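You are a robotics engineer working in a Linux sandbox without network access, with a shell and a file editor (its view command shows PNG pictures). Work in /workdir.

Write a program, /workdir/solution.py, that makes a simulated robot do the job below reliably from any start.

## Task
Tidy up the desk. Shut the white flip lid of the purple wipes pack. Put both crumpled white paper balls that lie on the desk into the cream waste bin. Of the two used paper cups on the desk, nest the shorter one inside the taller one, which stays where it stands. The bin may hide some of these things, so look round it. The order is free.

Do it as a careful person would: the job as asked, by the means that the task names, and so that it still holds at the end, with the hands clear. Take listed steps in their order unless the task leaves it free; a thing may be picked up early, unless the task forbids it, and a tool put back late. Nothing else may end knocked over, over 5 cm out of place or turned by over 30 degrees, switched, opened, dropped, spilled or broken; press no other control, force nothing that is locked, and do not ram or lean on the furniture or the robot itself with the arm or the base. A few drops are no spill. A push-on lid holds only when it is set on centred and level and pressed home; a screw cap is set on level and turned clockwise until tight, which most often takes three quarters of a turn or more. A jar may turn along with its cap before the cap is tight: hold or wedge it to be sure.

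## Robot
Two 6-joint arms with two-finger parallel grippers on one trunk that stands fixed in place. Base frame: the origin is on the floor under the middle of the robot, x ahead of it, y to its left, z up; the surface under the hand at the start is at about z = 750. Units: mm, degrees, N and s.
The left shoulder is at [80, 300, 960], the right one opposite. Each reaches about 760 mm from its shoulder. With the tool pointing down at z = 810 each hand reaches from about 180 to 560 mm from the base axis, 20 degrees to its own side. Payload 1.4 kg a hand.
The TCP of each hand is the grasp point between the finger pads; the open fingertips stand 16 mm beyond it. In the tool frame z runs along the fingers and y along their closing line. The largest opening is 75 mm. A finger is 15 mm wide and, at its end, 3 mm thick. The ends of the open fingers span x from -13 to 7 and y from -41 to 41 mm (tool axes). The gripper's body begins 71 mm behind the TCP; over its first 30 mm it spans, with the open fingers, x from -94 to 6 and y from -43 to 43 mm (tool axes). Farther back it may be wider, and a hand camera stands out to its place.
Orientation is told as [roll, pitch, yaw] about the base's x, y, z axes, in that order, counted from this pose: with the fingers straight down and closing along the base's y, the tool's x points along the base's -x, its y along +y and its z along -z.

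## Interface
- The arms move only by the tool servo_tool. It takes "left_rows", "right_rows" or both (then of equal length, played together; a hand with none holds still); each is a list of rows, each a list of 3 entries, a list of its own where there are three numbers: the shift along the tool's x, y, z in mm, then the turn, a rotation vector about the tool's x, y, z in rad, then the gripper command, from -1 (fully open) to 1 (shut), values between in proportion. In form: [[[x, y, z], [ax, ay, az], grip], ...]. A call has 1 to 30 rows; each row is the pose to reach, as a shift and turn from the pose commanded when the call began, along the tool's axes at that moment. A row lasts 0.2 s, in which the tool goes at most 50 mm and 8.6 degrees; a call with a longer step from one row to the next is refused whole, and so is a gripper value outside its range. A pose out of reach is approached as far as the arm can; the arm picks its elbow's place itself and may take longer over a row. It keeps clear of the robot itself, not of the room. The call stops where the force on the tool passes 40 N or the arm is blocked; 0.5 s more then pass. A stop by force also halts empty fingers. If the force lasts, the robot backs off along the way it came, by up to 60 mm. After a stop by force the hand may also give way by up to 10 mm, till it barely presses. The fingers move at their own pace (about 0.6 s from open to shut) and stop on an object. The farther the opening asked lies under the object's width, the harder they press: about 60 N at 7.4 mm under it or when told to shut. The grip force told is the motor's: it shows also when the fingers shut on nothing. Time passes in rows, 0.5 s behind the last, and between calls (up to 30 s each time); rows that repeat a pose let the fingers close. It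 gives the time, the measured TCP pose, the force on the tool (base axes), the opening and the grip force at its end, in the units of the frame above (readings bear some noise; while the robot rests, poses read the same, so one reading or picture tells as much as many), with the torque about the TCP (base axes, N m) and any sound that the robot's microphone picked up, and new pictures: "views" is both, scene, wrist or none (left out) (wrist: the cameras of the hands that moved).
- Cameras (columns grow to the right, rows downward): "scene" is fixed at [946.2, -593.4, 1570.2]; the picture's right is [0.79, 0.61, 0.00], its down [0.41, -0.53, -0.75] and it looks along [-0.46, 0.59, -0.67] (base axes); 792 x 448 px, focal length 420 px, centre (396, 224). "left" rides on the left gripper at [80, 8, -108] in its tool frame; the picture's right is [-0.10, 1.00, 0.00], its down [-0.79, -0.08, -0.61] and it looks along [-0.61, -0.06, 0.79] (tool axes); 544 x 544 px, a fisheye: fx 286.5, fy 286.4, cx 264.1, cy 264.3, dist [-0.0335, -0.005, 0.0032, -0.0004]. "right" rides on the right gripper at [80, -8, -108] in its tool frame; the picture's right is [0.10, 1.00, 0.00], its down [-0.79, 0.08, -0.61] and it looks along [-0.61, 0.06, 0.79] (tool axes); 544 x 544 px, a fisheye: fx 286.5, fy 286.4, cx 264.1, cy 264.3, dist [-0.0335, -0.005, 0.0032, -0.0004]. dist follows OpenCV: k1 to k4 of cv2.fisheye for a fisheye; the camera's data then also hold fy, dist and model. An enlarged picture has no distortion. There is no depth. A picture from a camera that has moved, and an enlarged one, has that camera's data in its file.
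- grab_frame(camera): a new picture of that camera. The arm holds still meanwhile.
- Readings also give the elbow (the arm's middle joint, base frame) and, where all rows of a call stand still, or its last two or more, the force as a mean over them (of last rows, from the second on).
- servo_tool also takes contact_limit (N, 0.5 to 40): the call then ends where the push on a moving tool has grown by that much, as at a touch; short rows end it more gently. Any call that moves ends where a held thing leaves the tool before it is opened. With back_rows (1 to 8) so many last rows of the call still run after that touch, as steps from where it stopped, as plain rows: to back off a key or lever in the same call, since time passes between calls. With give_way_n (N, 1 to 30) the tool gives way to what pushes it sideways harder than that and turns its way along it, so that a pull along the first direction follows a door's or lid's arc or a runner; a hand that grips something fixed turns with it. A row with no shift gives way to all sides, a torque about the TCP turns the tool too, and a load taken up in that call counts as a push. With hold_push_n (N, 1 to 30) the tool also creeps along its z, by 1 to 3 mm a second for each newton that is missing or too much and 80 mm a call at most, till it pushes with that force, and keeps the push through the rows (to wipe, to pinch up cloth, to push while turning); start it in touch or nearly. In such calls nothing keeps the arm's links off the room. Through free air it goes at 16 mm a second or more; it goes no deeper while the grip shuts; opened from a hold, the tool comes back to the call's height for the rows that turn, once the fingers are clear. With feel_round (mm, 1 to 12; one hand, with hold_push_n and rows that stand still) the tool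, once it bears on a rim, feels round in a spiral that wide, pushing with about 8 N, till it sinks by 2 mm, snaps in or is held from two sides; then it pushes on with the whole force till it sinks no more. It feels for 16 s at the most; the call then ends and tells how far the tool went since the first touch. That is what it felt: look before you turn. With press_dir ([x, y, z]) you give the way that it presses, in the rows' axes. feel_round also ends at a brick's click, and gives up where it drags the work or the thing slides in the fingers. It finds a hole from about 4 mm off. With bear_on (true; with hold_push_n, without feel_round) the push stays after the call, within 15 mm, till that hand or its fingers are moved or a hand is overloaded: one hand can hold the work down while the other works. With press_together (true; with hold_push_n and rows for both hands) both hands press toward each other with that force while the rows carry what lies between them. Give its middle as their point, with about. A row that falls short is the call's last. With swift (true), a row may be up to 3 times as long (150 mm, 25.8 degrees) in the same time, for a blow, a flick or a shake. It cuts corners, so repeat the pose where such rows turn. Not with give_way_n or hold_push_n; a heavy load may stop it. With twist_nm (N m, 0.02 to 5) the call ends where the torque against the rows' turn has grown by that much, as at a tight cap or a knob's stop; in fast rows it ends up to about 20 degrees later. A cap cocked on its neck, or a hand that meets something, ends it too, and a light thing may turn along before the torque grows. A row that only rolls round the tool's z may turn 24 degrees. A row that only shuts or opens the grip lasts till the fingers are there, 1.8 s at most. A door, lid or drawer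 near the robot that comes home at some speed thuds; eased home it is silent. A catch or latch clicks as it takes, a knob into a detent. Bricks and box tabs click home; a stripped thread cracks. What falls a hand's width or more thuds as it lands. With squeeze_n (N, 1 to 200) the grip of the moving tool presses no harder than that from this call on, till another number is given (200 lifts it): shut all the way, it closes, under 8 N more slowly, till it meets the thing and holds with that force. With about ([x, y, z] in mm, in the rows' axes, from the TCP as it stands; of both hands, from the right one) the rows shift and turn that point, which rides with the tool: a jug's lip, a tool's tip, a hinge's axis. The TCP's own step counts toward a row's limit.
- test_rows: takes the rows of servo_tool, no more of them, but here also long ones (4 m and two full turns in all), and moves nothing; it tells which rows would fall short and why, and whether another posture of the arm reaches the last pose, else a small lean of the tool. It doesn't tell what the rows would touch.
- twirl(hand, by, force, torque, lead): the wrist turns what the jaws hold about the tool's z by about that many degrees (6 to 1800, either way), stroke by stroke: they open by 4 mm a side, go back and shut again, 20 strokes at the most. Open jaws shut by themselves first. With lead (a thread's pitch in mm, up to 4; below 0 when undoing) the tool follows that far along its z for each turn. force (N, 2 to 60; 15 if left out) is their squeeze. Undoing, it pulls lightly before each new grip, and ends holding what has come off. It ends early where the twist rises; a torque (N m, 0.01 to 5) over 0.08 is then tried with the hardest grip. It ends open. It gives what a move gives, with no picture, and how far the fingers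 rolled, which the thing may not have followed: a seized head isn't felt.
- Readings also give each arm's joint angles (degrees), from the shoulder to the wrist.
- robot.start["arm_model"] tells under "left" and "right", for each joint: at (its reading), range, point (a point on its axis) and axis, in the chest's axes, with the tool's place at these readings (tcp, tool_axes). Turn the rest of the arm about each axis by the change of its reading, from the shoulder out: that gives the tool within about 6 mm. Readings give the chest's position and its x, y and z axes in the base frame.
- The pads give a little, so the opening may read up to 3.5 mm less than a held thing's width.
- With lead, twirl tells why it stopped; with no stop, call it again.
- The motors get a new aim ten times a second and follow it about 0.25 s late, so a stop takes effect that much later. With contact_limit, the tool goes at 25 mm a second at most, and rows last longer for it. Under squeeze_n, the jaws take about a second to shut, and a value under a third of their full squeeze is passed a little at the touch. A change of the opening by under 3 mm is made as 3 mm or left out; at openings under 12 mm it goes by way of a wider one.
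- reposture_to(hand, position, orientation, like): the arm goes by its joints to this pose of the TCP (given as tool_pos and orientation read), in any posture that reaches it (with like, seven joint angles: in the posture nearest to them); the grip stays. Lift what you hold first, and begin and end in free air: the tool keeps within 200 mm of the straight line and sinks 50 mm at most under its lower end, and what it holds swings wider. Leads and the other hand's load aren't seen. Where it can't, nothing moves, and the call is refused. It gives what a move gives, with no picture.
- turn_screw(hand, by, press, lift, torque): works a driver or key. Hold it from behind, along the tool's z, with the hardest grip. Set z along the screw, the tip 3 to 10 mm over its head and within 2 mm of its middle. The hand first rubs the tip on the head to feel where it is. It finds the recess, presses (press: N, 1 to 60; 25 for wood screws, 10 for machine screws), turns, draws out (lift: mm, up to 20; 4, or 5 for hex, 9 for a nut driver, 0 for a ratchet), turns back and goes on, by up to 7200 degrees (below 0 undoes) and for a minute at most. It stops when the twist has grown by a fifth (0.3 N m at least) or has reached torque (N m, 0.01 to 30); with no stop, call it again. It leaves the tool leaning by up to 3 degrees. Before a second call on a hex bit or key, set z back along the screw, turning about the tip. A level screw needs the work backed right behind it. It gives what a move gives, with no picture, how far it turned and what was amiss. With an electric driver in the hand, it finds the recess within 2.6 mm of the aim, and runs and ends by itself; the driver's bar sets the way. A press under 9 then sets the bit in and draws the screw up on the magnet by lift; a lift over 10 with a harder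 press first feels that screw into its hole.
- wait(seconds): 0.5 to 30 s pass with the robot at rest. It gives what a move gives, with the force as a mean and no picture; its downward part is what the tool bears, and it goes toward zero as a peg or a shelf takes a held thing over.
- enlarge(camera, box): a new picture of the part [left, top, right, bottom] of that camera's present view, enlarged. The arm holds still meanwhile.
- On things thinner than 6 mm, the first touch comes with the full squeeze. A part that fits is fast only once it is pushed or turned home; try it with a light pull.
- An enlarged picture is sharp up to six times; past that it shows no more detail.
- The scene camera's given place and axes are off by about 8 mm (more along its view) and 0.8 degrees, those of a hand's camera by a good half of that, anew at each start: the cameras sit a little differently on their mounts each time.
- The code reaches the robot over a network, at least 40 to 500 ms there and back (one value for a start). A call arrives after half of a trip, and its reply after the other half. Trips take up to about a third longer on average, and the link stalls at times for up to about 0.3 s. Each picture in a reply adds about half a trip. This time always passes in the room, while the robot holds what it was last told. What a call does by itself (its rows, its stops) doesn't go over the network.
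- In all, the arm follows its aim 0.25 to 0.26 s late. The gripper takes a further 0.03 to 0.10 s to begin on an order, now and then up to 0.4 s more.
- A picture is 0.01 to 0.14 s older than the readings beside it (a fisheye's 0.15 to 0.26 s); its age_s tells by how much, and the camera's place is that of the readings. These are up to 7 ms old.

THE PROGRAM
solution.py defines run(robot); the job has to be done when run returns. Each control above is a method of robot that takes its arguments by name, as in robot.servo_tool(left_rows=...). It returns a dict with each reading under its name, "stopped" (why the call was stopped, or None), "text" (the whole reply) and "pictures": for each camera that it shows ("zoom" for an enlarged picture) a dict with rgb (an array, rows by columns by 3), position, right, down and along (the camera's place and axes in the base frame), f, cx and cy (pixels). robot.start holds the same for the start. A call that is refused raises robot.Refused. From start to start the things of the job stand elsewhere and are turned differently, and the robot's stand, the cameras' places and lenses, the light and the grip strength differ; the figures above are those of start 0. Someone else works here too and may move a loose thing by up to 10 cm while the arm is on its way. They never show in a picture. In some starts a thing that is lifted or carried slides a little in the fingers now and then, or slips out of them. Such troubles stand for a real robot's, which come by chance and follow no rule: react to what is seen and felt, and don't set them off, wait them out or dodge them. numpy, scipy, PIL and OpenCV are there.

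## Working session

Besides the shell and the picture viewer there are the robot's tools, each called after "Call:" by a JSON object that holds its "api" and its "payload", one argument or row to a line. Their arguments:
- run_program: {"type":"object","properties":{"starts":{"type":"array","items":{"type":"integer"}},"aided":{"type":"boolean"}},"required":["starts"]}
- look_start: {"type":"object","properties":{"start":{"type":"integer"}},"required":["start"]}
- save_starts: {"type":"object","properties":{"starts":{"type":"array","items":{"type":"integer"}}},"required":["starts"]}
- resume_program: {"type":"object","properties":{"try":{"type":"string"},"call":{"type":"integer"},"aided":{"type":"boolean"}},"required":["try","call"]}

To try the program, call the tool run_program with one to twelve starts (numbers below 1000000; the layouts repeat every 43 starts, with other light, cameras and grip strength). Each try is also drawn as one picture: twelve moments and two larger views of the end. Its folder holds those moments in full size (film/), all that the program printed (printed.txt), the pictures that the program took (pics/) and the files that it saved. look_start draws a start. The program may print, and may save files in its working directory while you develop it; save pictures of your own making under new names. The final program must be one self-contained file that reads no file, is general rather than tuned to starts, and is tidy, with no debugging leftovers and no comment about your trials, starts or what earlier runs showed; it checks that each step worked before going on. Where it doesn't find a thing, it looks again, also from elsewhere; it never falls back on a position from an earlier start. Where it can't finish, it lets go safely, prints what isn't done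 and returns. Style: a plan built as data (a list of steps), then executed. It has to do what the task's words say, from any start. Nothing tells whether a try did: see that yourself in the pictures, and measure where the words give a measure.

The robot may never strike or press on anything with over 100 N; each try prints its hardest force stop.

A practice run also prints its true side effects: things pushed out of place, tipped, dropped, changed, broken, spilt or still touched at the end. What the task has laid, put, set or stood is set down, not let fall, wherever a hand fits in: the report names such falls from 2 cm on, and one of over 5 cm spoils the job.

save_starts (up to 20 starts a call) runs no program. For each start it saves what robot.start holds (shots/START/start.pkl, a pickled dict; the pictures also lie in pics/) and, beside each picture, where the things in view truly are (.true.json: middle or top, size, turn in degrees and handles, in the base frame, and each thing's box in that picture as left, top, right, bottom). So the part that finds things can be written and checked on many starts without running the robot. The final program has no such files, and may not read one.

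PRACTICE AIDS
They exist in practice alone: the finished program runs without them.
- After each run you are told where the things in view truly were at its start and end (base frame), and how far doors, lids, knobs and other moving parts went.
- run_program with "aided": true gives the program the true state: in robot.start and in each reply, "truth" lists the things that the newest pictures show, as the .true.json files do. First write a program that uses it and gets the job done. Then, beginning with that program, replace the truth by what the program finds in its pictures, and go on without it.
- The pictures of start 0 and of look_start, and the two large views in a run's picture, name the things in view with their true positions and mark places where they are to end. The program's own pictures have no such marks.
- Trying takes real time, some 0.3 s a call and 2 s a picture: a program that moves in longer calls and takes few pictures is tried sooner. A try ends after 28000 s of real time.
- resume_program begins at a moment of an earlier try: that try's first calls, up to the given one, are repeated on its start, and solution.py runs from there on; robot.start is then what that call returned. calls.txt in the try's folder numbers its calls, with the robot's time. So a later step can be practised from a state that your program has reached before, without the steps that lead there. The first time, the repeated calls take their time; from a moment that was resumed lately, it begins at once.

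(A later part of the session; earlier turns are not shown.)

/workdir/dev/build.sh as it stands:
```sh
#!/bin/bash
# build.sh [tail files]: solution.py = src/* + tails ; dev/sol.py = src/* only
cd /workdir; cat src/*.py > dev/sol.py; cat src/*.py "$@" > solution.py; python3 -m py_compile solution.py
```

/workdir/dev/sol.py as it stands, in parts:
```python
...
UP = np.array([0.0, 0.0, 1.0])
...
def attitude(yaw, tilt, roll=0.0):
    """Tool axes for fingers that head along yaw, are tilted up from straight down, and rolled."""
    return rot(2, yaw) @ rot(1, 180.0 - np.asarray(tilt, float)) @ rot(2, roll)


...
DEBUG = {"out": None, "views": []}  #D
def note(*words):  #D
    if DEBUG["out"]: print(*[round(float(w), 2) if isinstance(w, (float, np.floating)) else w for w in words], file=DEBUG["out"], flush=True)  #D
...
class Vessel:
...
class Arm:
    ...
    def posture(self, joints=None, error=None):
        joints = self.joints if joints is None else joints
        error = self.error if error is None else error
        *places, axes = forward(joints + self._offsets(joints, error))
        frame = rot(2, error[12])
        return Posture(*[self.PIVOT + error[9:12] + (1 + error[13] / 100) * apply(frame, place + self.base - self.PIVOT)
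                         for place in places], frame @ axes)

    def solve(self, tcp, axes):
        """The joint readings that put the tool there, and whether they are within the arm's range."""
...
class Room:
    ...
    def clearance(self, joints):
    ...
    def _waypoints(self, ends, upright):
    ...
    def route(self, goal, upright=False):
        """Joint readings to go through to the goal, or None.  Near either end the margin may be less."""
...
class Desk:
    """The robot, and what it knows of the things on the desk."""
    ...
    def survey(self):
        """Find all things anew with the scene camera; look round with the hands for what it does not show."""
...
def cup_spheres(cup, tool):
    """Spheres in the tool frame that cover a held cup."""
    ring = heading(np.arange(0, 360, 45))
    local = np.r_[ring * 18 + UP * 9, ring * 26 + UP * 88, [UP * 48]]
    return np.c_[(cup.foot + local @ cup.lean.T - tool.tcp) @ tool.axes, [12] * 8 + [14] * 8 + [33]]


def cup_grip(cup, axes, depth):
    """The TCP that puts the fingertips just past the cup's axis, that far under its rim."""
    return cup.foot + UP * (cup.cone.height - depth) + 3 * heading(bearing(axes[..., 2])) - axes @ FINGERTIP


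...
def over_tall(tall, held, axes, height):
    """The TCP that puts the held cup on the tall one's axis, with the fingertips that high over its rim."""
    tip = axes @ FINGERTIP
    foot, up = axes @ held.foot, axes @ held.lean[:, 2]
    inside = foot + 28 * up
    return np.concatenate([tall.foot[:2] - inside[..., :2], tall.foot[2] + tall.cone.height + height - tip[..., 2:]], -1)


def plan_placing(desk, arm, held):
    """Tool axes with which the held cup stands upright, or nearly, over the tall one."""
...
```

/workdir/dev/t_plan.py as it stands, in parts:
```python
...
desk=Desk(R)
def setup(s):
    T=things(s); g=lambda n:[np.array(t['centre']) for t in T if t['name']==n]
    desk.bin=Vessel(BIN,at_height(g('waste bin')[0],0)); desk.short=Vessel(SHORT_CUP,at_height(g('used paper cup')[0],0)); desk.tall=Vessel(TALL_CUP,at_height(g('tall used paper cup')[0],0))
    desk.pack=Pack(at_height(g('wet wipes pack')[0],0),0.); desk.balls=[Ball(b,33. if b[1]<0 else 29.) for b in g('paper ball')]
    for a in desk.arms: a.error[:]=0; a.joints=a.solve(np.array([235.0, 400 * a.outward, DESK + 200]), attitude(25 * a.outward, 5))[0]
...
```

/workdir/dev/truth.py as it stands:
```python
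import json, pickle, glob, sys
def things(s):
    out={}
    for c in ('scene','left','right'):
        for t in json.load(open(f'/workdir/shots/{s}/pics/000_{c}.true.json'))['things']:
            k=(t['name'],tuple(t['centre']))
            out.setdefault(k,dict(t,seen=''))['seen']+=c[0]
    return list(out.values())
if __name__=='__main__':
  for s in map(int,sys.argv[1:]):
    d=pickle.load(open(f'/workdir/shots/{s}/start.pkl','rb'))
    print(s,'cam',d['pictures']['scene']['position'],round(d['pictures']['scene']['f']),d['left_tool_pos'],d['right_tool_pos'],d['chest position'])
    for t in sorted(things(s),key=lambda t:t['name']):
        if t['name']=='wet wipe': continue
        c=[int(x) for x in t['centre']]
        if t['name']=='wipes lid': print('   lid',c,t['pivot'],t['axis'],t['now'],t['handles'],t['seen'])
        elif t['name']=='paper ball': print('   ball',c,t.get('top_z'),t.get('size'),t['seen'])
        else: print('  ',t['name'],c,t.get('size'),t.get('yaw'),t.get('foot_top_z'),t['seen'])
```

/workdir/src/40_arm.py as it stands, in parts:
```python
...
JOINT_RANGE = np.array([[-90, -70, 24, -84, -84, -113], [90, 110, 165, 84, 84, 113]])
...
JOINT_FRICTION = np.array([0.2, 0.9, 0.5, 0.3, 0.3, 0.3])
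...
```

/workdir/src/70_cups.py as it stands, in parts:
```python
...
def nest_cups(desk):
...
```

```bash
cd /workdir; cat src/40_arm.py src/50_plan.py
```

```text
# ---------------------------------------------------------------- the arms

Posture = namedtuple("Posture", "elbow knuckle wrist tcp axes")
SHOULDER, UPPER_ARM, FOREARM, WRIST_LINK, STRAIGHT = 20.0, 264.0, 252.2, 74.0, 13.75
TCP_TO_WRIST = np.array([-44.1, 0.0, -166.2])
JOINT_RANGE = np.array([[-90, -70, 24, -84, -84, -113], [90, 110, 165, 84, 84, 113]])
JOINT_LEVER = np.array([11.0, 11.0, 8.0, 4.0, 3.0, 2.0])
JOINT_FRICTION = np.array([0.2, 0.9, 0.5, 0.3, 0.3, 0.3])
OPEN = 75.0

# The edge of an open finger as its hand's camera sees it, in the tool frame.
FINGER_EDGE = np.array([[-42.6, 39.0, -28.1], [-16.2, 37.2, 1.2], [-4.0, 37.4, 15.1], [7.3, 37.5, 14.4], [6.6, 40.0, 12.2],
                        [6.4, 42.6, -1.7], [6.7, 44.4, -12.7], [6.9, 53.0, -33.7], [7.2, 59.1, -49.0]])
# Spheres (x, y, z, radius) that cover a finger, with y counted from its pad, and the gripper's body.
FINGER_SPHERES = np.array([
    [4, 1.5, 12, 3], [-2, 1.5, 12, 3], [3, 2.5, 0, 4], [-12, 2.5, 0, 4], [1, 4, -14, 6], [-13, 4, -14, 6], [-24, 4, -14, 6],
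    [-2, 8, -33, 9], [-20, 8, -33, 9], [-38, 8, -33, 9], [-5, 11, -52, 12], [-28, 11, -52, 12], [-55, 11, -52, 12],
    [-6, 13, -70, 13], [-31, 13, -70, 13], [-56, 13, -70, 13], [-82, 13, -70, 13]])
BODY_SPHERES = np.r_[grid([-10, -44, -78], [-30, 0, 30], [-88], [17]),
                     [[-44, 0, -120, 33], [-85, 0, -120, 22], [-44, 0, -166, 40]]]


def forward(joints):
    """The posture for joint angles, counted from the foot of the arm's first axis."""
    swing, lift, bend, pitch, sway, spin = np.moveaxis(joints, -1, 0)
    plane = rot(2, swing)
    elbow = SHOULDER * plane[..., 0] + UPPER_ARM * (plane @ rot(1, lift))[..., 2]
    knuckle = elbow + FOREARM * (plane @ rot(1, lift + bend - STRAIGHT))[..., 2]
    link = plane @ rot(1, lift + bend + pitch)
    wrist = knuckle + WRIST_LINK * link[..., 2]
    axes = link @ rot(0, -sway) @ rot(2, spin)
    return Posture(elbow, knuckle, wrist, wrist - apply(axes, TCP_TO_WRIST), axes)


def inverse(tcp, axes):
    """The elbow-up joint angles for a tool pose; out of reach, the elbow comes out straight."""
    wrist = tcp + apply(axes, TCP_TO_WRIST)
    swing = bearing(wrist)
    local = rot(2, -swing) @ axes
    sway = np.degrees(np.arcsin(local[..., 1, 2].clip(-1, 1)))
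    slope = np.arctan2(local[..., 0, 2], local[..., 2, 2]) % (2 * np.pi)
    spin = bearing((rot(0, sway) @ rot(1, -np.degrees(slope)) @ local)[..., 0])
    out = norm(wrist[..., :2]) - SHOULDER - WRIST_LINK * np.sin(slope)
    up = wrist[..., 2] - WRIST_LINK * np.cos(slope)
    bend = np.arccos(np.clip((out ** 2 + up ** 2 - UPPER_ARM ** 2 - FOREARM ** 2) / (2 * UPPER_ARM * FOREARM), -1, 1))
    lift = np.arctan2(out, up) - np.arctan2(FOREARM * np.sin(bend), UPPER_ARM + FOREARM * np.cos(bend))
    lift, bend = np.degrees(lift), np.degrees(bend) + STRAIGHT
    return np.stack([swing, lift, bend, np.degrees(slope) - lift - bend, sway, spin], -1)


def camera_mount(picture, tool):
    """Where a hand's camera sits on the tool, set right by the edges of the open fingers in its picture."""
    view = View(picture)
    place, axes = (view.position - tool.tcp) @ tool.axes, tool.axes.T @ view.axes
    light = blur(np.sqrt(view.rgb.mean(2)), 0.8)
    counts = [14, 8, 3, 1, 5, 5, 8, 8]
    steps = np.repeat(np.diff(FINGER_EDGE, axis=0), counts, axis=0)
    shares = np.concatenate([(np.arange(count) + 0.5) / count for count in counts])[:, None]
    points = np.repeat(FINGER_EDGE[:-1], counts, axis=0) + shares * steps
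    points, steps = np.r_[points, points * [1, -1, 1]], np.r_[steps, steps * [-1, 1, -1]]

    def pixels(shift, tilt=np.zeros(3)):
        return view.pixels((points - place - shift) @ axes @ turn(tilt))

    normals = unit(pixels(-0.01 * steps) - pixels(0))[:, ::-1] * [1, -1]
    shifts = grid(span(13, 1), span(13, 1), span(16, 2))
    tried = pixels(shifts[:, None])
    contrast = sample(light, tried + 2 * normals) - sample(light, tried - 2 * normals)
    change = np.r_[shifts[contrast.clip(-1, 2).sum(1).argmax()], 0, 0, 0]
    for _ in range(3):
        across = pixels(change[:3], change[3:]) + span(3, 0.1)[:, None, None] * normals
        contrast = sample(light, across + normals) - sample(light, across - normals)
        edge, clear = across[contrast.argmax(0), np.arange(len(points))], contrast.max(0) > 0.6
        change = least_squares(lambda trial: np.r_[2 * ((pixels(trial[:3], trial[3:]) - edge) * normals).sum(1)[clear],
                                                   trial / [4, 4, 5, 0.45, 0.45, 0.45]], change, loss="soft_l1").x
    return place + change[:3], axes @ turn(change[3:])


class Arm:
    """One arm: where it truly is for given joint readings, and how to get it there against friction.

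    Its errors are six joint offsets, the sag of three joints, and the shift, turn and scale (per
    cent) of the desk frame.  A Kalman filter learns them from the hand's camera."""

    USUAL_ERROR = np.array([0, -0.3, 0, 0, 0, 0, 0.3, 0.4, 0.4, 0, 0, 0, 0, 0])
    ERROR_SPREAD = np.array([0.8, 1.2, 1.8, 3, 2, 3.3, 0.5, 0.5, 0.7, 15, 15, 3, 1, 1.5])
    UNMODELLED = np.diag([1.0, 1.0, 1.0, 0.2, 0.2, 0.2]) ** 2
    PIVOT = np.array([550.0, 0.0, DESK])

    def __init__(self, robot, side):
        self.robot, self.side = robot, side
        self.outward = 1 if side == "left" else -1
        self.base = np.array(robot.start["chest position"]) + [60, 300 * self.outward, 0]
        self.error, self.doubt = self.USUAL_ERROR.copy(), np.diag(self.ERROR_SPREAD ** 2)
        self.opening, self.load = OPEN, None
        self._read(robot.start)
        self.aim = self.joints
        tool, picture = forward(self.joints), robot.start["pictures"][side]
        self.mount = camera_mount(picture, tool._replace(tcp=tool.tcp + self.base))
        self.wood = np.zeros(3, np.float32)
        self.wood = self.view(picture).wood_colour()

    def _read(self, reply):
        signs = [-self.outward, 1, 1, 1, self.outward, -self.outward]
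        self.joints = (np.delete(reply[self.side + "_joint angles"], 2) - [0, 0, 0, 0, 90, 0]) * signs
        self.width = reply[self.side + "_gripper_width"]

    @staticmethod
    def _offsets(joints, error):
        plain = forward(joints)
        hand = norm((plain.wrist + plain.tcp)[..., :2]) / 2
        levers = np.stack([hand / 550, (hand - norm(plain.elbow[..., :2])) / 350,
                           (hand - norm(plain.knuckle[..., :2])) / 150], -1)
        return error[:6] + (levers * error[6:9]) @ np.eye(6)[1:4]

    def posture(self, joints=None, error=None):
        joints = self.joints if joints is None else joints
        error = self.error if error is None else error
        *places, axes = forward(joints + self._offsets(joints, error))
        frame = rot(2, error[12])
        return Posture(*[self.PIVOT + error[9:12] + (1 + error[13] / 100) * apply(frame, place + self.base - self.PIVOT)
                         for place in places], frame @ axes)

    def solve(self, tcp, axes):
        """The joint readings that put the tool there, and whether they are within the arm's range."""
        frame = rot(2, -self.error[12])
        tcp = apply(frame, tcp - self.PIVOT - self.error[9:12]) / (1 + self.error[13] / 100) + self.PIVOT - self.base
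        true = inverse(tcp, frame @ axes)
        joints = true - self._offsets(true, self.error)
        within = ((joints > JOINT_RANGE[0]) & (joints < JOINT_RANGE[1])).all(-1)
        return joints, within & (true[..., 2] > JOINT_RANGE[0, 2] - 3)

    def hand_spheres(self, opening):
        finger = FINGER_SPHERES + [0, opening / 2, 0, 0]
        stalk = np.linspace([20, 0, -120, 7], [*(self.mount[0] + [-10, 0, -8]), 7], 4)
        camera = [[*(self.mount[0] + [4, 0, -5]), 16]]
        return np.r_[finger, finger * [1, -1, 1, 1], BODY_SPHERES, stalk, camera]

    def spheres(self, joints, tool_spheres):
        """Centres and radii of spheres that cover the given ones on the tool, the wrist and the forearm."""
        posture = self.posture(joints)
        hand = posture.tcp[..., None, :] + tool_spheres[:, :3] @ np.swapaxes(posture.axes, -1, -2)
        links = [(posture.knuckle + posture.wrist) / 2, *np.linspace(posture.knuckle, posture.elbow, 7)]
        return (np.concatenate([hand, np.stack(links, -2)], -2),
                np.r_[tool_spheres[:, 3], 42, 45, 40, 37, 36, 36, 38, 45])

    def camera(self, joints=None, error=None):
        error = self.error if error is None else error
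        tool = self.posture(joints, error)
        return tool.tcp + (1 + error[13] / 100) * apply(tool.axes, self.mount[0]), tool.axes @ self.mount[1]

    def view(self, picture=None):
        """What the hand's camera shows, less the hand itself."""
        picture = picture or self.robot.grab_frame(camera=self.side)["pictures"][self.side]
        view = View(picture, *self.mount)
        finger = np.r_[FINGER_EDGE, [[-80, 37.5, -66], [7, 64, -66]]] - [0, (OPEN - self.width) / 2, 0]
        body = grid([-94, -40, 6], span(54, 18), [-70, -90, -130])
        hand = sum(view.outline_mask(part) for part in (finger, finger * [1, -1, 1], body))
        view.usable[cv2.dilate(hand, disc(3)) > 0] = 0
        view.position, view.axes = self.camera()
        view.wood = self.wood
        return view

    def learn(self, view, desk_map, joints=None):
        """Correct the arm's errors by a view that its camera took at these joint readings."""
        view.position, view.axes = self.camera(joints)
        nudged = [self.camera(joints, self.error + nudge) for nudge in 0.01 * np.eye(len(self.error))]
        slopes = np.array([np.r_[place - view.position, turn_of(axes @ view.axes.T)] for place, axes in nudged]).T / 0.01
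        expected = slopes @ self.doubt @ slopes.T + self.UNMODELLED
        found = desk_map.register(view, expected + self.UNMODELLED)
        if found is None:
            return False
        change, covariance = found
        weight = np.linalg.inv(expected + covariance)
        if change @ weight @ change > 40:
            self.doubt = self.doubt + np.diag(self.ERROR_SPREAD ** 2) / 25
            return False
        gain = self.doubt @ slopes.T @ weight
        self.error = self.error + gain @ change
        self.doubt = self.doubt - gain @ slopes @ self.doubt + np.diag(self.ERROR_SPREAD ** 2) / 2500
        view.position, view.axes = self.camera(joints)
        return True

    def _servo(self, steps, **options):
        rows = [[shift.tolist(), spin.tolist(), 1 - 2 * self.opening / OPEN] for shift, spin in steps]
        reply = self.robot.servo_tool(**{self.side + "_rows": rows}, **options)
        self._read(reply)
        return reply

    def grip(self, opening, rows=3, **options):
        self.opening = float(np.clip(opening, 0, OPEN))
        return self._servo(np.zeros((rows, 2, 3)), **options)

    def play(self, path, pace=20.0, **options):
        """Go through the joint readings of path, by pace millimetres a row, aiming past them by the friction."""
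        before = at = self.joints
        aims, way = [self.aim], np.zeros(6)
        for joints in path:
            moves = np.abs(joints - at) > 0.07
            way, at = np.where(moves, np.sign(joints - at), way), np.where(moves, joints, at)
            aims.extend(np.linspace(aims[-1], np.where(moves, at + way * JOINT_FRICTION, aims[-1]), 41)[1:])
        tool = forward(np.array(aims))
        turns = norm(turn_of(tool.axes[1:] @ np.swapaxes(tool.axes[:-1], 1, 2)))
        length = np.r_[0, np.cumsum(np.maximum(norm(np.diff(tool.tcp, axis=0)), 5 * turns) + 1e-6)]
        count = int(np.clip(np.ceil(length[-1] / pace), 1, 29))
        rows = np.searchsorted(length, length[-1] * np.r_[1:count + 1, count] / count - 1e-9)
        reply = self._servo(zip((tool.tcp[rows] - tool.tcp[0]) @ tool.axes[0],
                                np.radians(turn_of(tool.axes[0].T @ tool.axes[rows]))), **options)
        slack = np.clip(aims[-1] - self.joints, -JOINT_FRICTION, JOINT_FRICTION)
        self.aim = self.joints + np.where((self.joints - before) * way > 0.2, way * JOINT_FRICTION, slack)
        return reply

    def line(self, tcp, axes=None):
        """Joint readings along the straight line from where the tool is to that pose."""
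        now = self.posture()
        spin = np.zeros(3) if axes is None else turn_of(axes @ now.axes.T)
        shares = np.linspace(0, 1, 2 + int(max(norm(tcp - now.tcp), 4 * norm(spin)) / 10))[1:, None]
        joints, _ = self.solve(now.tcp + shares * (tcp - now.tcp), turn(shares * spin) @ now.axes)
        return joints.clip(*(JOINT_RANGE + [[-3], [3]]))

    def move(self, path, pace=20.0, within=4.0):
        """Play a path and make up for what the arm lags at its end."""
        for _ in range(4):
            stopped = self.play(path, pace)["stopped"]
            if stopped:
                raise Failed(f"the {self.side} arm was stopped: {stopped}")
            path, pace = path[-1:], min(pace, 8.0)
            if norm(self.posture(path[0]).tcp - self.posture().tcp) < within:
                return


# ---------------------------------------------------------------- keeping clear

class Room:
    """What one arm has to keep clear of, with its fingers so far open and with what it holds."""

    MARGIN = 20.0
    BOUNDS = np.array([[140.0, -610.0, DESK - 5.0], [2000.0, 560.0, 2000.0]])

    def __init__(self, arm, things, opening=None):
        self.arm, self.things = arm, things
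        self.tool = arm.hand_spheres(arm.width if opening is None else opening)
        if arm.load is not None:
            self.tool = np.r_[self.tool, arm.load]

    def clearance(self, joints):
        centres, radii = self.arm.spheres(joints, self.tool)
        gaps = np.minimum(centres - self.BOUNDS[0], self.BOUNDS[1] - centres)
        gaps[..., len(self.tool):, 0] = np.inf
        gaps = gaps.min(-1)
        for thing in self.things:
            gaps = np.minimum(gaps, thing.gap(centres))
        return (gaps - radii).min(-1)

    def rate(self, axes, *places):
        """For each tool attitude, the least clearance at the given TCP places; -inf where one is out of reach."""
        solved = [self.arm.solve(np.broadcast_to(place, (len(axes), 3)), axes) for place in places]
        rating = np.where(np.all([within for _, within in solved], 0), np.inf, -np.inf)
        for joints, _ in solved:
            for part in np.array_split(np.flatnonzero(rating > 0), len(axes) // 2000 + 1):
                rating[part] = np.minimum(rating[part], self.clearance(joints[part]))
        return rating

    def _waypoints(self, ends, upright):
        count, random = 2500, np.random.default_rng(1)
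        near = self.arm.posture(ends[random.integers(2, size=count)])
        spread = random.uniform(0.1, 1, count)
        tcp = near.tcp + spread[:, None] * random.normal([-90, 0, 80], 130, (count, 3))
        pitch = rot(1, spread * random.normal(0, 0 if upright else 25, count))
        joints, within = self.arm.solve(tcp, rot(2, spread * random.normal(0, 35, count)) @ near.axes @ pitch)
        joints = joints[within]
        return joints[self.clearance(joints) > self.MARGIN][:160]

    def route(self, goal, upright=False):
        """Joint readings to go through to the goal, or None.  Near either end the margin may be less."""
        ends = np.array([self.arm.joints, goal])
        nodes = np.r_[ends, self._waypoints(ends, upright)]
        at_ends, end_places = self.clearance(ends), self.arm.posture(ends)

        def free(first, last):
            joints = np.linspace(first, last, 3 + int(np.abs(last - first) @ JOINT_LEVER / 10))
            places = self.arm.posture(joints)
            away = np.maximum(norm(places.tcp[:, None] - end_places.tcp), norm(places.wrist[:, None] - end_places.wrist))
            return (self.clearance(joints) > np.minimum((at_ends + 0.1 * away).min(1) - 2, self.MARGIN)).all()

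        costs, passed = norm((nodes[:, None] - nodes) * JOINT_LEVER) + 60, set()
        for _ in range(900):
            _, previous = dijkstra(costs, indices=1, return_predecessors=True)
            if previous[0] < 0:
                return None
            chain = [0]
            while chain[-1] != 1:
                chain.append(previous[chain[-1]])
            for leg in zip(chain, chain[1:]):
                if leg not in passed and not free(*nodes[list(leg)]):
                    costs[leg] = costs[leg[::-1]] = np.inf
                    break
                passed.add(leg)
            else:
                return nodes[chain[1:]]
        return None

    def go(self, tcp, axes, upright=False, within=4.0):
        """Take the tool to that pose.  Where there is no way, nothing moves and False is returned."""
        goal, reachable = self.arm.solve(tcp, axes)
        route = self.route(goal, upright) if reachable else None
        if route is None:
            return False
        for joints in route[:-1]:
            self.arm.move([joints], within=7.0)
        self.arm.move([goal], within=within)
        return True
```

```bash
cd /workdir; cat src/60_job.py src/70_cups.py dev/tail_nest.py dev/t_plan.py
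```

```text
# ---------------------------------------------------------------- knowing the desk

# Where a hand goes to look round: x, y to its own side, height, yaw to its own side, tilt.
LOOKOUTS = [(450, 400, 190, -25, 25), (560, 390, 190, -35, 30), (330, 340, 180, -10, 10), (330, 240, 190, -30, 10),
            (560, 330, 180, 10, 45), (640, 250, 200, -40, 50), (270, 130, 200, -35, 10), (400, 470, 200, 10, 20)]


class Desk:
    """The robot, and what it knows of the things on the desk."""

    def __init__(self, robot):
        self.arms = [Arm(robot, side) for side in ("left", "right")]
        self.scene, self.map = SceneCamera(robot), DeskMap()
        self.unlearnt = [(arm, arm.view(robot.start["pictures"][arm.side]), arm.joints) for arm in self.arms]
        self.bin = self.short = self.tall = self.pack = None
        self.balls, self.binned, self.nested, self.clicked = [], 0, False, False

    def things(self, *but):
        return [thing for thing in (self.bin, self.short, self.tall, self.pack, *self.balls) if thing and thing not in but]

    def missing(self):
        found = {"the bin": self.bin, "the short cup": self.short or self.nested, "the tall cup": self.tall,
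                 "the wipes pack": self.pack, "a paper ball": len(self.balls) + self.binned >= 2}
        return [name for name, thing in found.items() if not thing]

    def room(self, arm, *but, opening=None, unknown=False):
        other = next(one for one in self.arms if one is not arm).posture()
        extra = [Ball((other.tcp + other.wrist) / 2, 150.0)] + [Level(130.0)] * unknown
        return Room(arm, self.things(*but) + extra, opening)

    def arms_for(self, place):
        return sorted(self.arms, key=lambda arm: norm(place - arm.base))

    def look(self, arm):
        """A view of that hand's camera, by which the arm also learns where it is."""
        view = arm.view()
        before = view.position  #D
        learnt = arm.learn(view, self.map)
        note("look", arm.side, learnt, view.position - before)  #D
        return view

    def park(self, arm):
        """Draw the arm back to its own side, out of the scene camera's way."""
        place, axes = np.array([235.0, 400 * arm.outward, DESK + 200]), attitude(25 * arm.outward, 5)
        if norm(arm.posture().tcp - place) < 40:
            return
        if not self.bin:
            arm.move(arm.line(place, axes), within=10)
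        elif not self.room(arm).go(place, axes, within=10):
            raise Failed(f"no way back for the {arm.side} arm")

    def take_in(self, view):
        """Add what the view shows of the things that are still missing."""
        self.bin = self.bin or find_bin(view)
        view = view.without([thing for thing in [self.bin] if thing and view.fisheye])
        if not (self.tall and (self.short or self.nested)):
            self.sort_cups(find_cups(view))
        self.pack = self.pack or find_pack([view.without(self.things())])
        for ball in find_balls(view.without(self.things())):
            if len(self.balls) + self.binned < 2 or not view.fisheye:
                self.balls.append(ball)

    def sort_cups(self, cups):
        """Tell the short cup from the tall one among fits of both kinds."""
        known = [cup for cup in (self.short, self.tall) if cup]
        cups = [fits for fits in cups if all(norm(fits[0][0].foot - cup.foot) > 50 for cup in known)]
        cups = sorted(cups, key=lambda fits: -max(share for _, share in fits))[:2 - len(known)]
        note("cups", *[(f[0][0].foot, round(f[0][1], 2), round(f[1][1], 2)) for f in cups])  #D
        for (short, as_short), (tall, as_tall) in sorted(cups, key=lambda fits: -abs(fits[0][1] - fits[1][1])):
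            if not self.short and not self.nested and (self.tall or as_short > as_tall):
                self.short = short
            elif not self.tall:
                self.tall = tall

    def survey(self):
        """Find all things anew with the scene camera; look round with the hands for what it does not show."""
        for arm in self.arms:
            self.park(arm)
        view = self.scene.view(grid(*WORK_AREA.T, [DESK, DESK + 120]), 1.4)
        self.bin = self.short = self.tall = self.pack = None
        self.balls = []
        self.take_in(view)
        keep("survey", view, *self.things())  #D
        first = bool(self.unlearnt)
        if first:
            self.map.add(view)
        while self.unlearnt:
            arm, view, joints = self.unlearnt.pop()
            if arm.learn(view, self.map, joints):
                self.take_in(view)
        if not self.bin:
            raise Failed("the bin is not to be seen")
        for arm in self.arms:
            self.look_round(arm, 2 * first)
        note("survey", self.missing(), *[(type(t).__name__, t.middle) for t in self.things()])  #D

    def look_round(self, arm, least):
        for x, y, height, yaw, tilt in LOOKOUTS:
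            if least <= 0 and not self.missing():
                break
            room = self.room(arm, unknown=bool(self.missing()))
            place, axes = np.array([x, y * arm.outward, DESK + height]), attitude(yaw * arm.outward, tilt)
            if room.rate(axes[None], place)[0] > 25 and room.go(place, axes, within=10):
                view = arm.view()
                if arm.learn(view, self.map):
                    least -= 1
                    if self.missing():
                        self.take_in(view)
                keep("round", view, *self.things())  #D
        self.park(arm)


# ---------------------------------------------------------------- nesting the cups

FINGERTIP = np.array([1.5, 0.0, 14.0])
CUP_SQUEEZE = 4.0


def cup_spheres(cup, tool):
    """Spheres in the tool frame that cover a held cup."""
    ring = heading(np.arange(0, 360, 45))
    local = np.r_[ring * 18 + UP * 9, ring * 26 + UP * 88, [UP * 48]]
    return np.c_[(cup.foot + local @ cup.lean.T - tool.tcp) @ tool.axes, [12] * 8 + [14] * 8 + [33]]


def cup_grip(cup, axes, depth):
    """The TCP that puts the fingertips just past the cup's axis, that far under its rim."""
    return cup.foot + UP * (cup.cone.height - depth) + 3 * heading(bearing(axes[..., 2])) - axes @ FINGERTIP


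def plan_nesting(desk):
    """Arm, tool axes and depth of the grip on the short cup, so that the tall one can be reached with it."""
    yaws, tilts = span(85, 5), np.arange(46, 85, 2)
    yaw, tilt = grid(yaws, tilts).T
    axes, back = attitude(yaw, tilt), heading(yaw)
    plans = []
    for arm in desk.arms:
        seat = cup_grip(desk.tall, axes, -10)
        room = desk.room(arm, desk.short, desk.tall, opening=OPEN)
        placing = room.rate(axes, seat, seat + UP * 75)
        placing = np.minimum(placing, desk.room(arm, desk.short, opening=OPEN).rate(axes, seat - 50 * back + UP * 15) + 8)
        placing = np.minimum(placing, 25).reshape(len(yaws), -1).max(0)
        placing = np.max(placing - np.where(np.abs(tilts - tilts[:, None]) > 8, np.inf, np.abs(tilts - tilts[:, None])), 1)
        for depth in (40, 34, 28):
            grip = cup_grip(desk.short, axes, depth)
            picking = desk.room(arm, desk.short, opening=OPEN).rate(axes, grip, grip - 65 * back, grip + UP * 60)
            least = np.minimum(picking, np.tile(placing, len(yaws)) + 3)
            swing = np.abs(yaw - bearing(desk.short.foot - arm.base))
            score = np.minimum(least, 18) + 0.1 * np.minimum(picking, 30) + 0.2 * depth - 0.03 * swing - 0.06 * np.abs(tilt - 66)
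            best = score.argmax()
            if least[best] > 6:
                plans.append((score[best], arm, axes[best], depth))
                note("nest plan", arm.side, depth, yaw[best], tilt[best], picking[best], least[best])  #D
    if not plans:
        raise Failed("no grip on the short cup reaches the tall one")
    return max(plans, key=lambda plan: plan[0])[1:]


def sight_cup(view, cup, doubt):
    """A standing cup as a hand's camera shows it from near by; it fails where the cup is no longer there."""
    rough, _ = fit_vessel(view, cup, [doubt, doubt, 4, 0, 0])
    seen, share = fit_vessel(view, rough, [4, 4, 4, 1, 1], search=False)
    keep("cup", view, seen); note("cup", cup.cone.height, seen.foot, seen.middle - cup.middle, turn_of(seen.lean), share)  #D
    if share < 0.55:
        raise Failed("a cup is not where it was")
    return Vessel(cup.cone, seen.middle - UP * cup.cone.height / 2)


def pick_cup(desk, arm, axes, depth):
    back = heading(bearing(axes[:, 2]))
    arm.grip(OPEN)
    if not desk.room(arm).go(cup_grip(desk.short, axes, depth) - 65 * back + UP * 6, axes):
        raise Failed("no way to the short cup")
    cup = sight_cup(desk.look(arm), desk.short, 14)
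    for away in (32, 0):
        for _ in range(3):
            arm.move(arm.line(cup_grip(cup, axes, depth) - away * back, axes), pace=7, within=2)
            cup = sight_cup(arm.view(), cup, 6)
            off = (arm.posture().tcp + away * back - cup_grip(cup, axes, depth)) @ rot(2, bearing(back))
            note("off", away, off)  #D
            if (np.abs(off) < [4, 1.5, 3]).all():
                break
    desk.short = None
    tool = arm.posture()
    arm.grip(0, rows=8, squeeze_n=CUP_SQUEEZE)
    note("gripped", arm.width)  #D
    keep("zoom", desk.scene.view(cup.outline(60), 3))  #D
    if arm.width < 50:
        raise Failed("the short cup is not in the fingers")
    held = Vessel(cup.cone, (cup.foot - tool.tcp) @ tool.axes, tool.axes.T)
    arm.load = cup_spheres(cup, tool)
    arm.move(arm.line(tool.tcp + UP * 40), pace=8)
    return held


def sight_held(arm, view, held):
    """The held cup in the tool frame, and in the desk frame, as the hand's camera shows it."""
    tool = arm.posture()
    guess = Vessel(held.cone, tool.tcp + tool.axes @ held.foot, tool.axes @ held.lean)
    cup, share = fit_vessel(view, guess, [5, 5, 8, 6, 6])
    keep("held", view, cup); note("held", cup.foot, cup.middle - guess.middle, turn_of(cup.lean @ guess.lean.T), share, arm.width)  #D
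    if share < 0.4:
        cup = guess
    arm.load = cup_spheres(cup, tool)
    return Vessel(cup.cone, (cup.foot - tool.tcp) @ tool.axes, tool.axes.T @ cup.lean), cup


def over_tall(tall, held, axes, height):
    """The TCP that puts the held cup on the tall one's axis, with the fingertips that high over its rim."""
    tip = axes @ FINGERTIP
    foot, up = axes @ held.foot, axes @ held.lean[:, 2]
    inside = foot + 28 * up
    return np.concatenate([tall.foot[:2] - inside[..., :2], tall.foot[2] + tall.cone.height + height - tip[..., 2:]], -1)


def plan_placing(desk, arm, held):
    """Tool axes with which the held cup stands upright, or nearly, over the tall one."""
    tool = arm.posture()
    up = tool.axes @ held.lean[:, 2]
    upright = turn(np.degrees(np.cross(up, UP))) @ tool.axes
    upright = rot(2, -bearing(upright[:, 2])) @ upright
    yaw, lean = grid(span(85, 2.5), span(10, 1)).T
    axes = rot(2, yaw) @ rot(1, lean) @ upright
    drop = (FINGERTIP - held.foot) @ held.lean[:, 2]
    seat, hover = over_tall(desk.tall, held, axes, 10), over_tall(desk.tall, held, axes, drop + 18)
    rating = desk.room(arm, desk.tall, opening=OPEN).rate(axes, seat, hover, seat - 50 * heading(yaw))
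    score = np.minimum(rating, 20) - 1.2 * np.abs(lean) - 0.03 * np.abs(yaw - bearing(desk.tall.foot - arm.base))
    best = score.argmax()
    note("placing", yaw[best], lean[best], rating[best], drop)  #D
    if rating[best] < 4:
        raise Failed("the tall cup is out of reach")
    return axes[best], drop


def nest_cups(desk):
    if not (desk.short and desk.tall):
        raise Failed("a cup is not found")
    arm, axes, depth = plan_nesting(desk)
    held = pick_cup(desk, arm, axes, depth)
    held, _ = sight_held(arm, arm.view(), held)
    axes, drop = plan_placing(desk, arm, held)
    if not desk.room(arm).go(over_tall(desk.tall, held, axes, drop + 22), axes, upright=True):
        raise Failed("no way to the tall cup")
    tall = desk.tall
    for height, doubt in ((drop + 8, 14), (drop - 15, 6), (10, 6)):
        view = arm.view()
        held, cup = sight_held(arm, view, held)
        tall = sight_cup(view.without([cup]), tall, doubt)
        arm.move(arm.line(over_tall(tall, held, axes, height), axes), pace=6, within=2.5)
    keep("in", arm.view(), tall); keep("zoom", desk.scene.view(tall.outline(60), 3))  #D
    arm.load = None
    for opening in np.arange(arm.width + 3, OPEN + 3, 3.1):
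        arm.grip(opening)
        note("opened", opening, arm.width); keep("zoom", desk.scene.view(tall.outline(60), 3))  #D
    arm.move(arm.line(arm.posture().tcp - 50 * heading(bearing(axes[:, 2]))), pace=5)
    keep("after", arm.view(), tall); keep("zoom", desk.scene.view(tall.outline(60), 3))  #D
    desk.nested = True
    desk.park(arm)


def run(robot):
    DEBUG["out"]=open('out.txt','w')
    desk=Desk(robot); desk.survey()
    try: nest_cups(desk)
    except Failed as e: print('failed',e)
from data import *
from truth import things
import sol,time
sol.DEBUG['out']=sys.stdout
class R: start=pickle.load(open('/workdir/shots/0/start.pkl','rb'))
desk=Desk(R)
def setup(s):
    T=things(s); g=lambda n:[np.array(t['centre']) for t in T if t['name']==n]
    desk.bin=Vessel(BIN,at_height(g('waste bin')[0],0)); desk.short=Vessel(SHORT_CUP,at_height(g('used paper cup')[0],0)); desk.tall=Vessel(TALL_CUP,at_height(g('tall used paper cup')[0],0))
    desk.pack=Pack(at_height(g('wet wipes pack')[0],0),0.); desk.balls=[Ball(b,33. if b[1]<0 else 29.) for b in g('paper ball')]
    for a in desk.arms: a.error[:]=0; a.joints=a.solve(np.array([235.0, 400 * a.outward, DESK + 200]), attitude(25 * a.outward, 5))[0]
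if __name__=='__main__':
  for s in range(31):
    setup(s); L=[]; sol.note=lambda *w:L.append(w); t=time.time()
    try: arm,axes,depth=plan_nesting(desk); print(s,[np.round(w[2:],0).tolist() for w in L if w[2]==depth and w[1]==arm.side],end='; ')
    except Failed as e: print(s,e,end='; ')
```

```bash
cd /workdir; cat runs/010_start0/out.txt; ls runs/010_start0; cat runs/010_start0/calls.txt | tail -40; cat dev/views.py dev/data.py dev/truth.py
```

```text
cups (array([ 485.7, -306.1,  750. ]), np.float64(0.99), np.float64(0.78)) (array([ 675. , -149.6,  750. ]), np.float64(0.74), np.float64(0.99))
pack [671. 175. 750.] -14.0 0.45 [np.float64(-0.12100987881422043), np.float64(-0.15028612315654755)]
[view 0 survey]
[view 1 round]
[view 2 round]
[view 3 round]
[view 4 round]
survey [] ('Vessel', array([482.1, -81. , 877.5])) ('Vessel', array([ 485.7, -306.1,  799. ])) ('Vessel', array([ 680.2, -158.4,  807.5])) ('Pack', array([671., 175., 784.])) ('Ball', array([495.3, 205.3, 768.5])) ('Ball', array([ 727. , -302.7,  771.8]))
nest plan right 40 0.0 62.0 31.17 24.02
nest plan right 34 0.0 62.0 35.2 24.02
nest plan right 28 0.0 62.0 34.51 24.02
look right True [ 2.7 -0.1 -1. ]
[view 5 cup]
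cup 98.0 [ 482.8 -307.2  750.9] [-2.9 -1.1  0.9] [ 0.1 -0.1  0. ] 0.98
[view 6 cup]
cup 98.0 [ 483.3 -307.3  750.8] [ 0.5  0.1 -0.1] [-0.1 -0.1  0. ] 0.95
off 32 [ 2.6 -0.6  4.7]
[view 7 cup]
cup 98.0 [ 483.6 -308.3  751.5] [ 0.1 -1.   0.7] [-0.1 -0.3  0. ] 0.93
off 32 [4.5 0.4 4.1]
[view 8 cup]
cup 98.0 [ 483.3 -305.9  750.9] [-0.4  2.2 -0.6] [ 0.  -0.5  0. ] 0.95
off 32 [ 3.8 -1.3  5.3]
[view 9 cup]
cup 98.0 [ 483.3 -308.1  751.2] [ 0.1 -2.   0.3] [-0.1 -0.3  0. ] 0.96
off 0 [3.3 0.9 7.3]
[view 10 cup]
cup 98.0 [ 484.  -307.9  751.7] [ 0.8 -0.   0.6] [ 0.1 -0.3  0. ] 0.91
off 0 [ 2.5 -1.1  5.2]
[view 11 cup]
cup 98.0 [ 483.3 -308.6  750.7] [-0.6 -0.4 -1.1] [-0.3 -0.1  0. ] 0.93
off 0 [ 2.7 -0.7  4.6]
gripped 63.0
[view 12 zoom]
[view 13 held]
held [ 483.9 -314.   790.6] [-1.2 -4.  -2.5] [ 0.3 -0.1 -0. ] 0.76 63.0
placing 67.5 0.0 18.2 65.15
calls.txt
film
film.png
out.txt
pics
printed.txt
solution.py
view00.pkl
view01.pkl
view02.pkl
view03.pkl
view04.pkl
view05.pkl
view06.pkl
view07.pkl
view08.pkl
view09.pkl
view10.pkl
view11.pkl
view12.pkl
view13.pkl
22 44.0 s servo_tool
23 45.8 s servo_tool
24 47.6 s servo_tool
25 49.3 s servo_tool
26 49.6 s grab_frame
27 52.0 s servo_tool
28 53.6 s servo_tool
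29 55.3 s servo_tool
30 57.1 s servo_tool
31 57.4 s grab_frame
32 59.3 s servo_tool
33 61.1 s servo_tool
34 62.9 s servo_tool
35 64.6 s servo_tool
36 64.9 s grab_frame
37 66.8 s servo_tool
38 68.6 s servo_tool
39 70.4 s servo_tool
40 72.2 s servo_tool
41 72.5 s grab_frame
42 74.6 s servo_tool
43 76.2 s servo_tool
44 77.8 s servo_tool
45 79.5 s servo_tool
46 79.8 s grab_frame
47 81.8 s servo_tool
48 83.5 s servo_tool
49 85.3 s servo_tool
50 87.1 s servo_tool
51 87.4 s grab_frame
52 89.4 s servo_tool
53 91.1 s servo_tool
54 92.9 s servo_tool
55 94.7 s servo_tool
56 95.0 s grab_frame
57 97.9 s servo_tool
58 98.2 s enlarge
59 98.6 s enlarge
60 101.0 s servo_tool
61 101.2 s grab_frame
# views.py RUN [indices or tag] : montage of saved views with the fitted things
from data import *
import sol
def things_of(d):
    out=[]
    for n,k in d['things']:
        if 'cone' in k: k=dict(k,cone=Cone(*k['cone']))
        out.append(getattr(sol,n)(**k))
    return out
def get(run,i): d=pickle.load(open(f'{run}/view{i:02d}.pkl','rb')); return unpack(d),things_of(d),d['tag']
def draw(v,T):
    im=bright(v.lens['rgb'])
    for t in T:
        if isinstance(t,Vessel): show(v,t,im,r=8)
        elif isinstance(t,Ball): u=v.project(t.middle); cv2.circle(im,(int(u[0]),int(u[1])),int(t.radius*v.scale(t.middle)),(0,0,255),1)
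        else:
            for u in v.project(t.outline()[::-3]): cv2.circle(im,(int(u[0]),int(u[1])),1,(0,0,255),-1)
    return im
if __name__=='__main__':
    run=sys.argv[1]; S=int(os.environ.get('S',400)); n=len(glob.glob(run+'/view*.pkl')); ims=[]
    for i in range(n):
        v,T,tag=get(run,i)
        if sys.argv[2:] and str(i) not in sys.argv[2:] and tag not in sys.argv[2:]: continue
        im=fit(draw(v,T),S,S); cv2.putText(im,f'{i} {tag}',(4,18),0,.6,(0,255,255),2); ims.append(im)
    mont(ims,min(len(ims),1600//S),'/workdir/dev/a.png')
import sys,pickle,glob,os
sys.path.insert(0,'/workdir/dev')
from sol import *; from mont import mont; from ov import bright
np.set_printoptions(precision=1,suppress=True,linewidth=200)
def unpack(d):
    v=View(d['lens'],d['position'],d['axes']); v.usable=np.unpackbits(d['usable'])[:v.usable.size].reshape(v.usable.shape); v.wood=d['wood']; v.meta=d; return v
def load(path):
    d=pickle.load(open(path,'rb')); return unpack(d['scene']),[unpack(w) for w in d['wrist']],d['truth']
def tint(v,mask,col=(0,0,90)):
    im=bright(v.lens['rgb']); im[mask]=im[mask]*.6+col; return im
def fit(im,w,h): k=min(w/im.shape[1],h/im.shape[0]); return cv2.resize(im,None,fx=k,fy=k,interpolation=cv2.INTER_AREA)
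def show(v,ves,im=None,col=(0,0,255),r=5):
    im=bright(v.lens['rgb']) if im is None else im
    P=ves.foot+cone_edges(ves.cone,(v.position-ves.foot)@ves.lean)[0]@ves.lean.T
    for u in v.project(P): cv2.circle(im,(int(u[0]*8),int(u[1]*8)),r,col,-1,cv2.LINE_AA,3)
    return im
def crop(v,im,p,h,size=300):
    u=v.project(p); k=size/(2*h*v.scale(p)); return cv2.warpAffine(im,np.array([[k,0,size/2-k*u[0]],[0,k,size/2-k*u[1]]]),(size,size),flags=cv2.INTER_CUBIC)
import json, pickle, glob, sys
def things(s):
    out={}
    for c in ('scene','left','right'):
        for t in json.load(open(f'/workdir/shots/{s}/pics/000_{c}.true.json'))['things']:
            k=(t['name'],tuple(t['centre']))
            out.setdefault(k,dict(t,seen=''))['seen']+=c[0]
    return list(out.values())
if __name__=='__main__':
  for s in map(int,sys.argv[1:]):
    d=pickle.load(open(f'/workdir/shots/{s}/start.pkl','rb'))
    print(s,'cam',d['pictures']['scene']['position'],round(d['pictures']['scene']['f']),d['left_tool_pos'],d['right_tool_pos'],d['chest position'])
    for t in sorted(things(s),key=lambda t:t['name']):
        if t['name']=='wet wipe': continue
        c=[int(x) for x in t['centre']]
        if t['name']=='wipes lid': print('   lid',c,t['pivot'],t['axis'],t['now'],t['handles'],t['seen'])
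        elif t['name']=='paper ball': print('   ball',c,t.get('top_z'),t.get('size'),t['seen'])
        else: print('  ',t['name'],c,t.get('size'),t.get('yaw'),t.get('foot_top_z'),t['seen'])
```

```bash
cd /workdir; cat > dev/t6.py <<'E'
from t_plan import *
setup(0); arm=desk.arms[1]
axes=attitude(0,62); cup=desk.short
arm.joints=arm.solve(cup_grip(cup,axes,40),axes)[0]; arm.width=63
tool=arm.posture(); held = Vessel(cup.cone, (cup.foot - tool.tcp) @ tool.axes, tool.axes.T); arm.load=cup_spheres(cup,tool); desk.short=None
arm.joints=arm.solve(tool.tcp+UP*40,axes)[0]
axes,drop=plan_placing(desk,arm,held)
g,ok=arm.solve(over_tall(desk.tall,held,axes,drop+22),axes); print(g,ok,arm.joints)
room=desk.room(arm); print(room.clearance(np.array([arm.joints,g])))
print(room.clearance(np.linspace(arm.joints,g,12)))
print(len(room._waypoints(np.array([arm.joints,g]),True)), room.route(g,True))
E
cd dev; python3 t6.py
```

```text
placing 65.0 -1.0 19.69 58.0
[  2.   65.9  25.3  47.1  52.6 -41.7] True [ -0.8  13.2 146.6 -41.9   0.7  -0.4]
[42.  22.7]
[ 42.   29.   22.2  21.   23.5  19.5   3.1 -10.2  -9.9  -3.8   7.5  22.7]
160 [[  1.2  44.8  49.9  27.3  31.  -17.9]
 [  2.   65.9  25.3  47.1  52.6 -41.7]]
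```

```bash
cd /workdir; python3 - <<'E'
import re
p='src/40_arm.py'; s=open(p).read()
s=s.replace("""        slack = np.clip(aims[-1] - self.joints, -JOINT_FRICTION, JOINT_FRICTION)
""","""        note("  play", count, "want", path[-1] - before, "cmd", aims[-1] - aims[0], "left", path[-1] - self.joints, self.posture(path[-1]).tcp - self.posture().tcp, "at", self.joints, reply["stopped"] or "") if DEBUG.get("play") else 0  #D
        slack = np.clip(aims[-1] - self.joints, -JOINT_FRICTION, JOINT_FRICTION)
""")
open(p,'w').write(s)
p='src/70_cups.py'; s=open(p).read()
s=s.replace("over_tall(desk.tall, held, axes, drop + 18)","over_tall(desk.tall, held, axes, drop + 22)")
open(p,'w').write(s)
p='src/50_plan.py'; s=open(p).read()
s=s.replace("""        rating = np.where(np.all([within for _, within in solved], 0), np.inf, -np.inf)
        for joints, _ in solved:
""","""        rating = np.where(np.all([within for _, within in solved], 0), np.inf, -np.inf)
        for joints, _ in solved:
            rating = np.minimum(rating, 4 + 2 * np.minimum(joints - JOINT_RANGE[0], JOINT_RANGE[1] - joints).min(-1))
""")
open(p,'w').write(s)
E
cat > dev/tail_nest.py <<'E'


def run(robot):
    DEBUG["out"]=open('out.txt','w')
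    desk=Desk(robot); desk.survey(); DEBUG["play"]=1
    try: nest_cups(desk)
    except Failed as e: print('failed',e)
E
bash dev/build.sh dev/tail_nest.py
```

```text
(no output)
```

Call:
{"api": "run_program", "payload": {
  "starts": [0],
  "aided": true
}}

```text
start 0: the program ran to its end; ended at 146 s after 97 calls; force stops 0; side effects: none; picture: runs/011_start0/film.png
truly, at the start (base frame, mm): wipes lid middle [660.0, 204.0, 845.0], turned to 100.0 degrees (shut 0.0, open 150.0); paper ball middle [722.0, -298.0, 773.0]; waste bin middle [477.0, -80.0, 878.0], turned 95.0 degrees; paper ball middle [487.0, 205.0, 768.0]; used paper cup middle [481.0, -304.0, 799.0], turned 2.0 degrees; tall used paper cup middle [674.0, -156.0, 808.0], turned 152.0 degrees; wet wipe middle [660.0, 170.0, 799.0], its own corners [[592.0, 132.0, 798.0], [593.0, 203.0, 802.0], [728.0, 203.0, 802.0], [727.0, 132.0, 798.0]], 36% lying open; wet wipes pack middle [660.0, 170.0, 781.0], turned -90.0 degrees
truly, at the end (base frame, mm): wipes lid middle [660.0, 204.0, 845.0], turned to 100.0 degrees (shut 0.0, open 150.0); paper ball middle [722.0, -298.0, 773.0]; waste bin middle [477.0, -80.0, 878.0], turned 95.0 degrees; paper ball middle [487.0, 205.0, 768.0]; used paper cup middle [671.0, -165.0, 843.0], turned 21.0 degrees; tall used paper cup middle [671.0, -165.0, 808.0], turned 133.0 degrees
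truly, parts that move: wipes lid turns from 0 (shut) to 150 (open) degrees: 100 at the start, 100 to 100 on the way, 100 at the end; small notebook cover turns from 0 (shut) to 175 (open) degrees: -0 at the start, -0 to -0 on the way, -0 at the end; earbud case lid turns from 0 (shut) to 105 (open) degrees: -0 at the start, -0 to -0 on the way, -0 at the end; forward arrow key slides from 0 (shut) to 1 (open) mm: -0 at the start, -0 to -0 on the way, -0 at the end; down arrow key slides from 0 (shut) to 1 (open) mm: -0 at the start, -0 to -0 on the way, -0 at the end; end key slides from 0 (shut) to 1 (open) mm: -0 at the start, -0 to -0 on the way, -0 at the end; up arrow key slides from 0 (shut) to 1 (open) mm: -0 at the start, -0 to -0 on the way, -0 at the end; back arrow key slides from 0 (shut) to 1 (open) mm: -0 at the start, -0 to -0 on the way, -0 at the end
```

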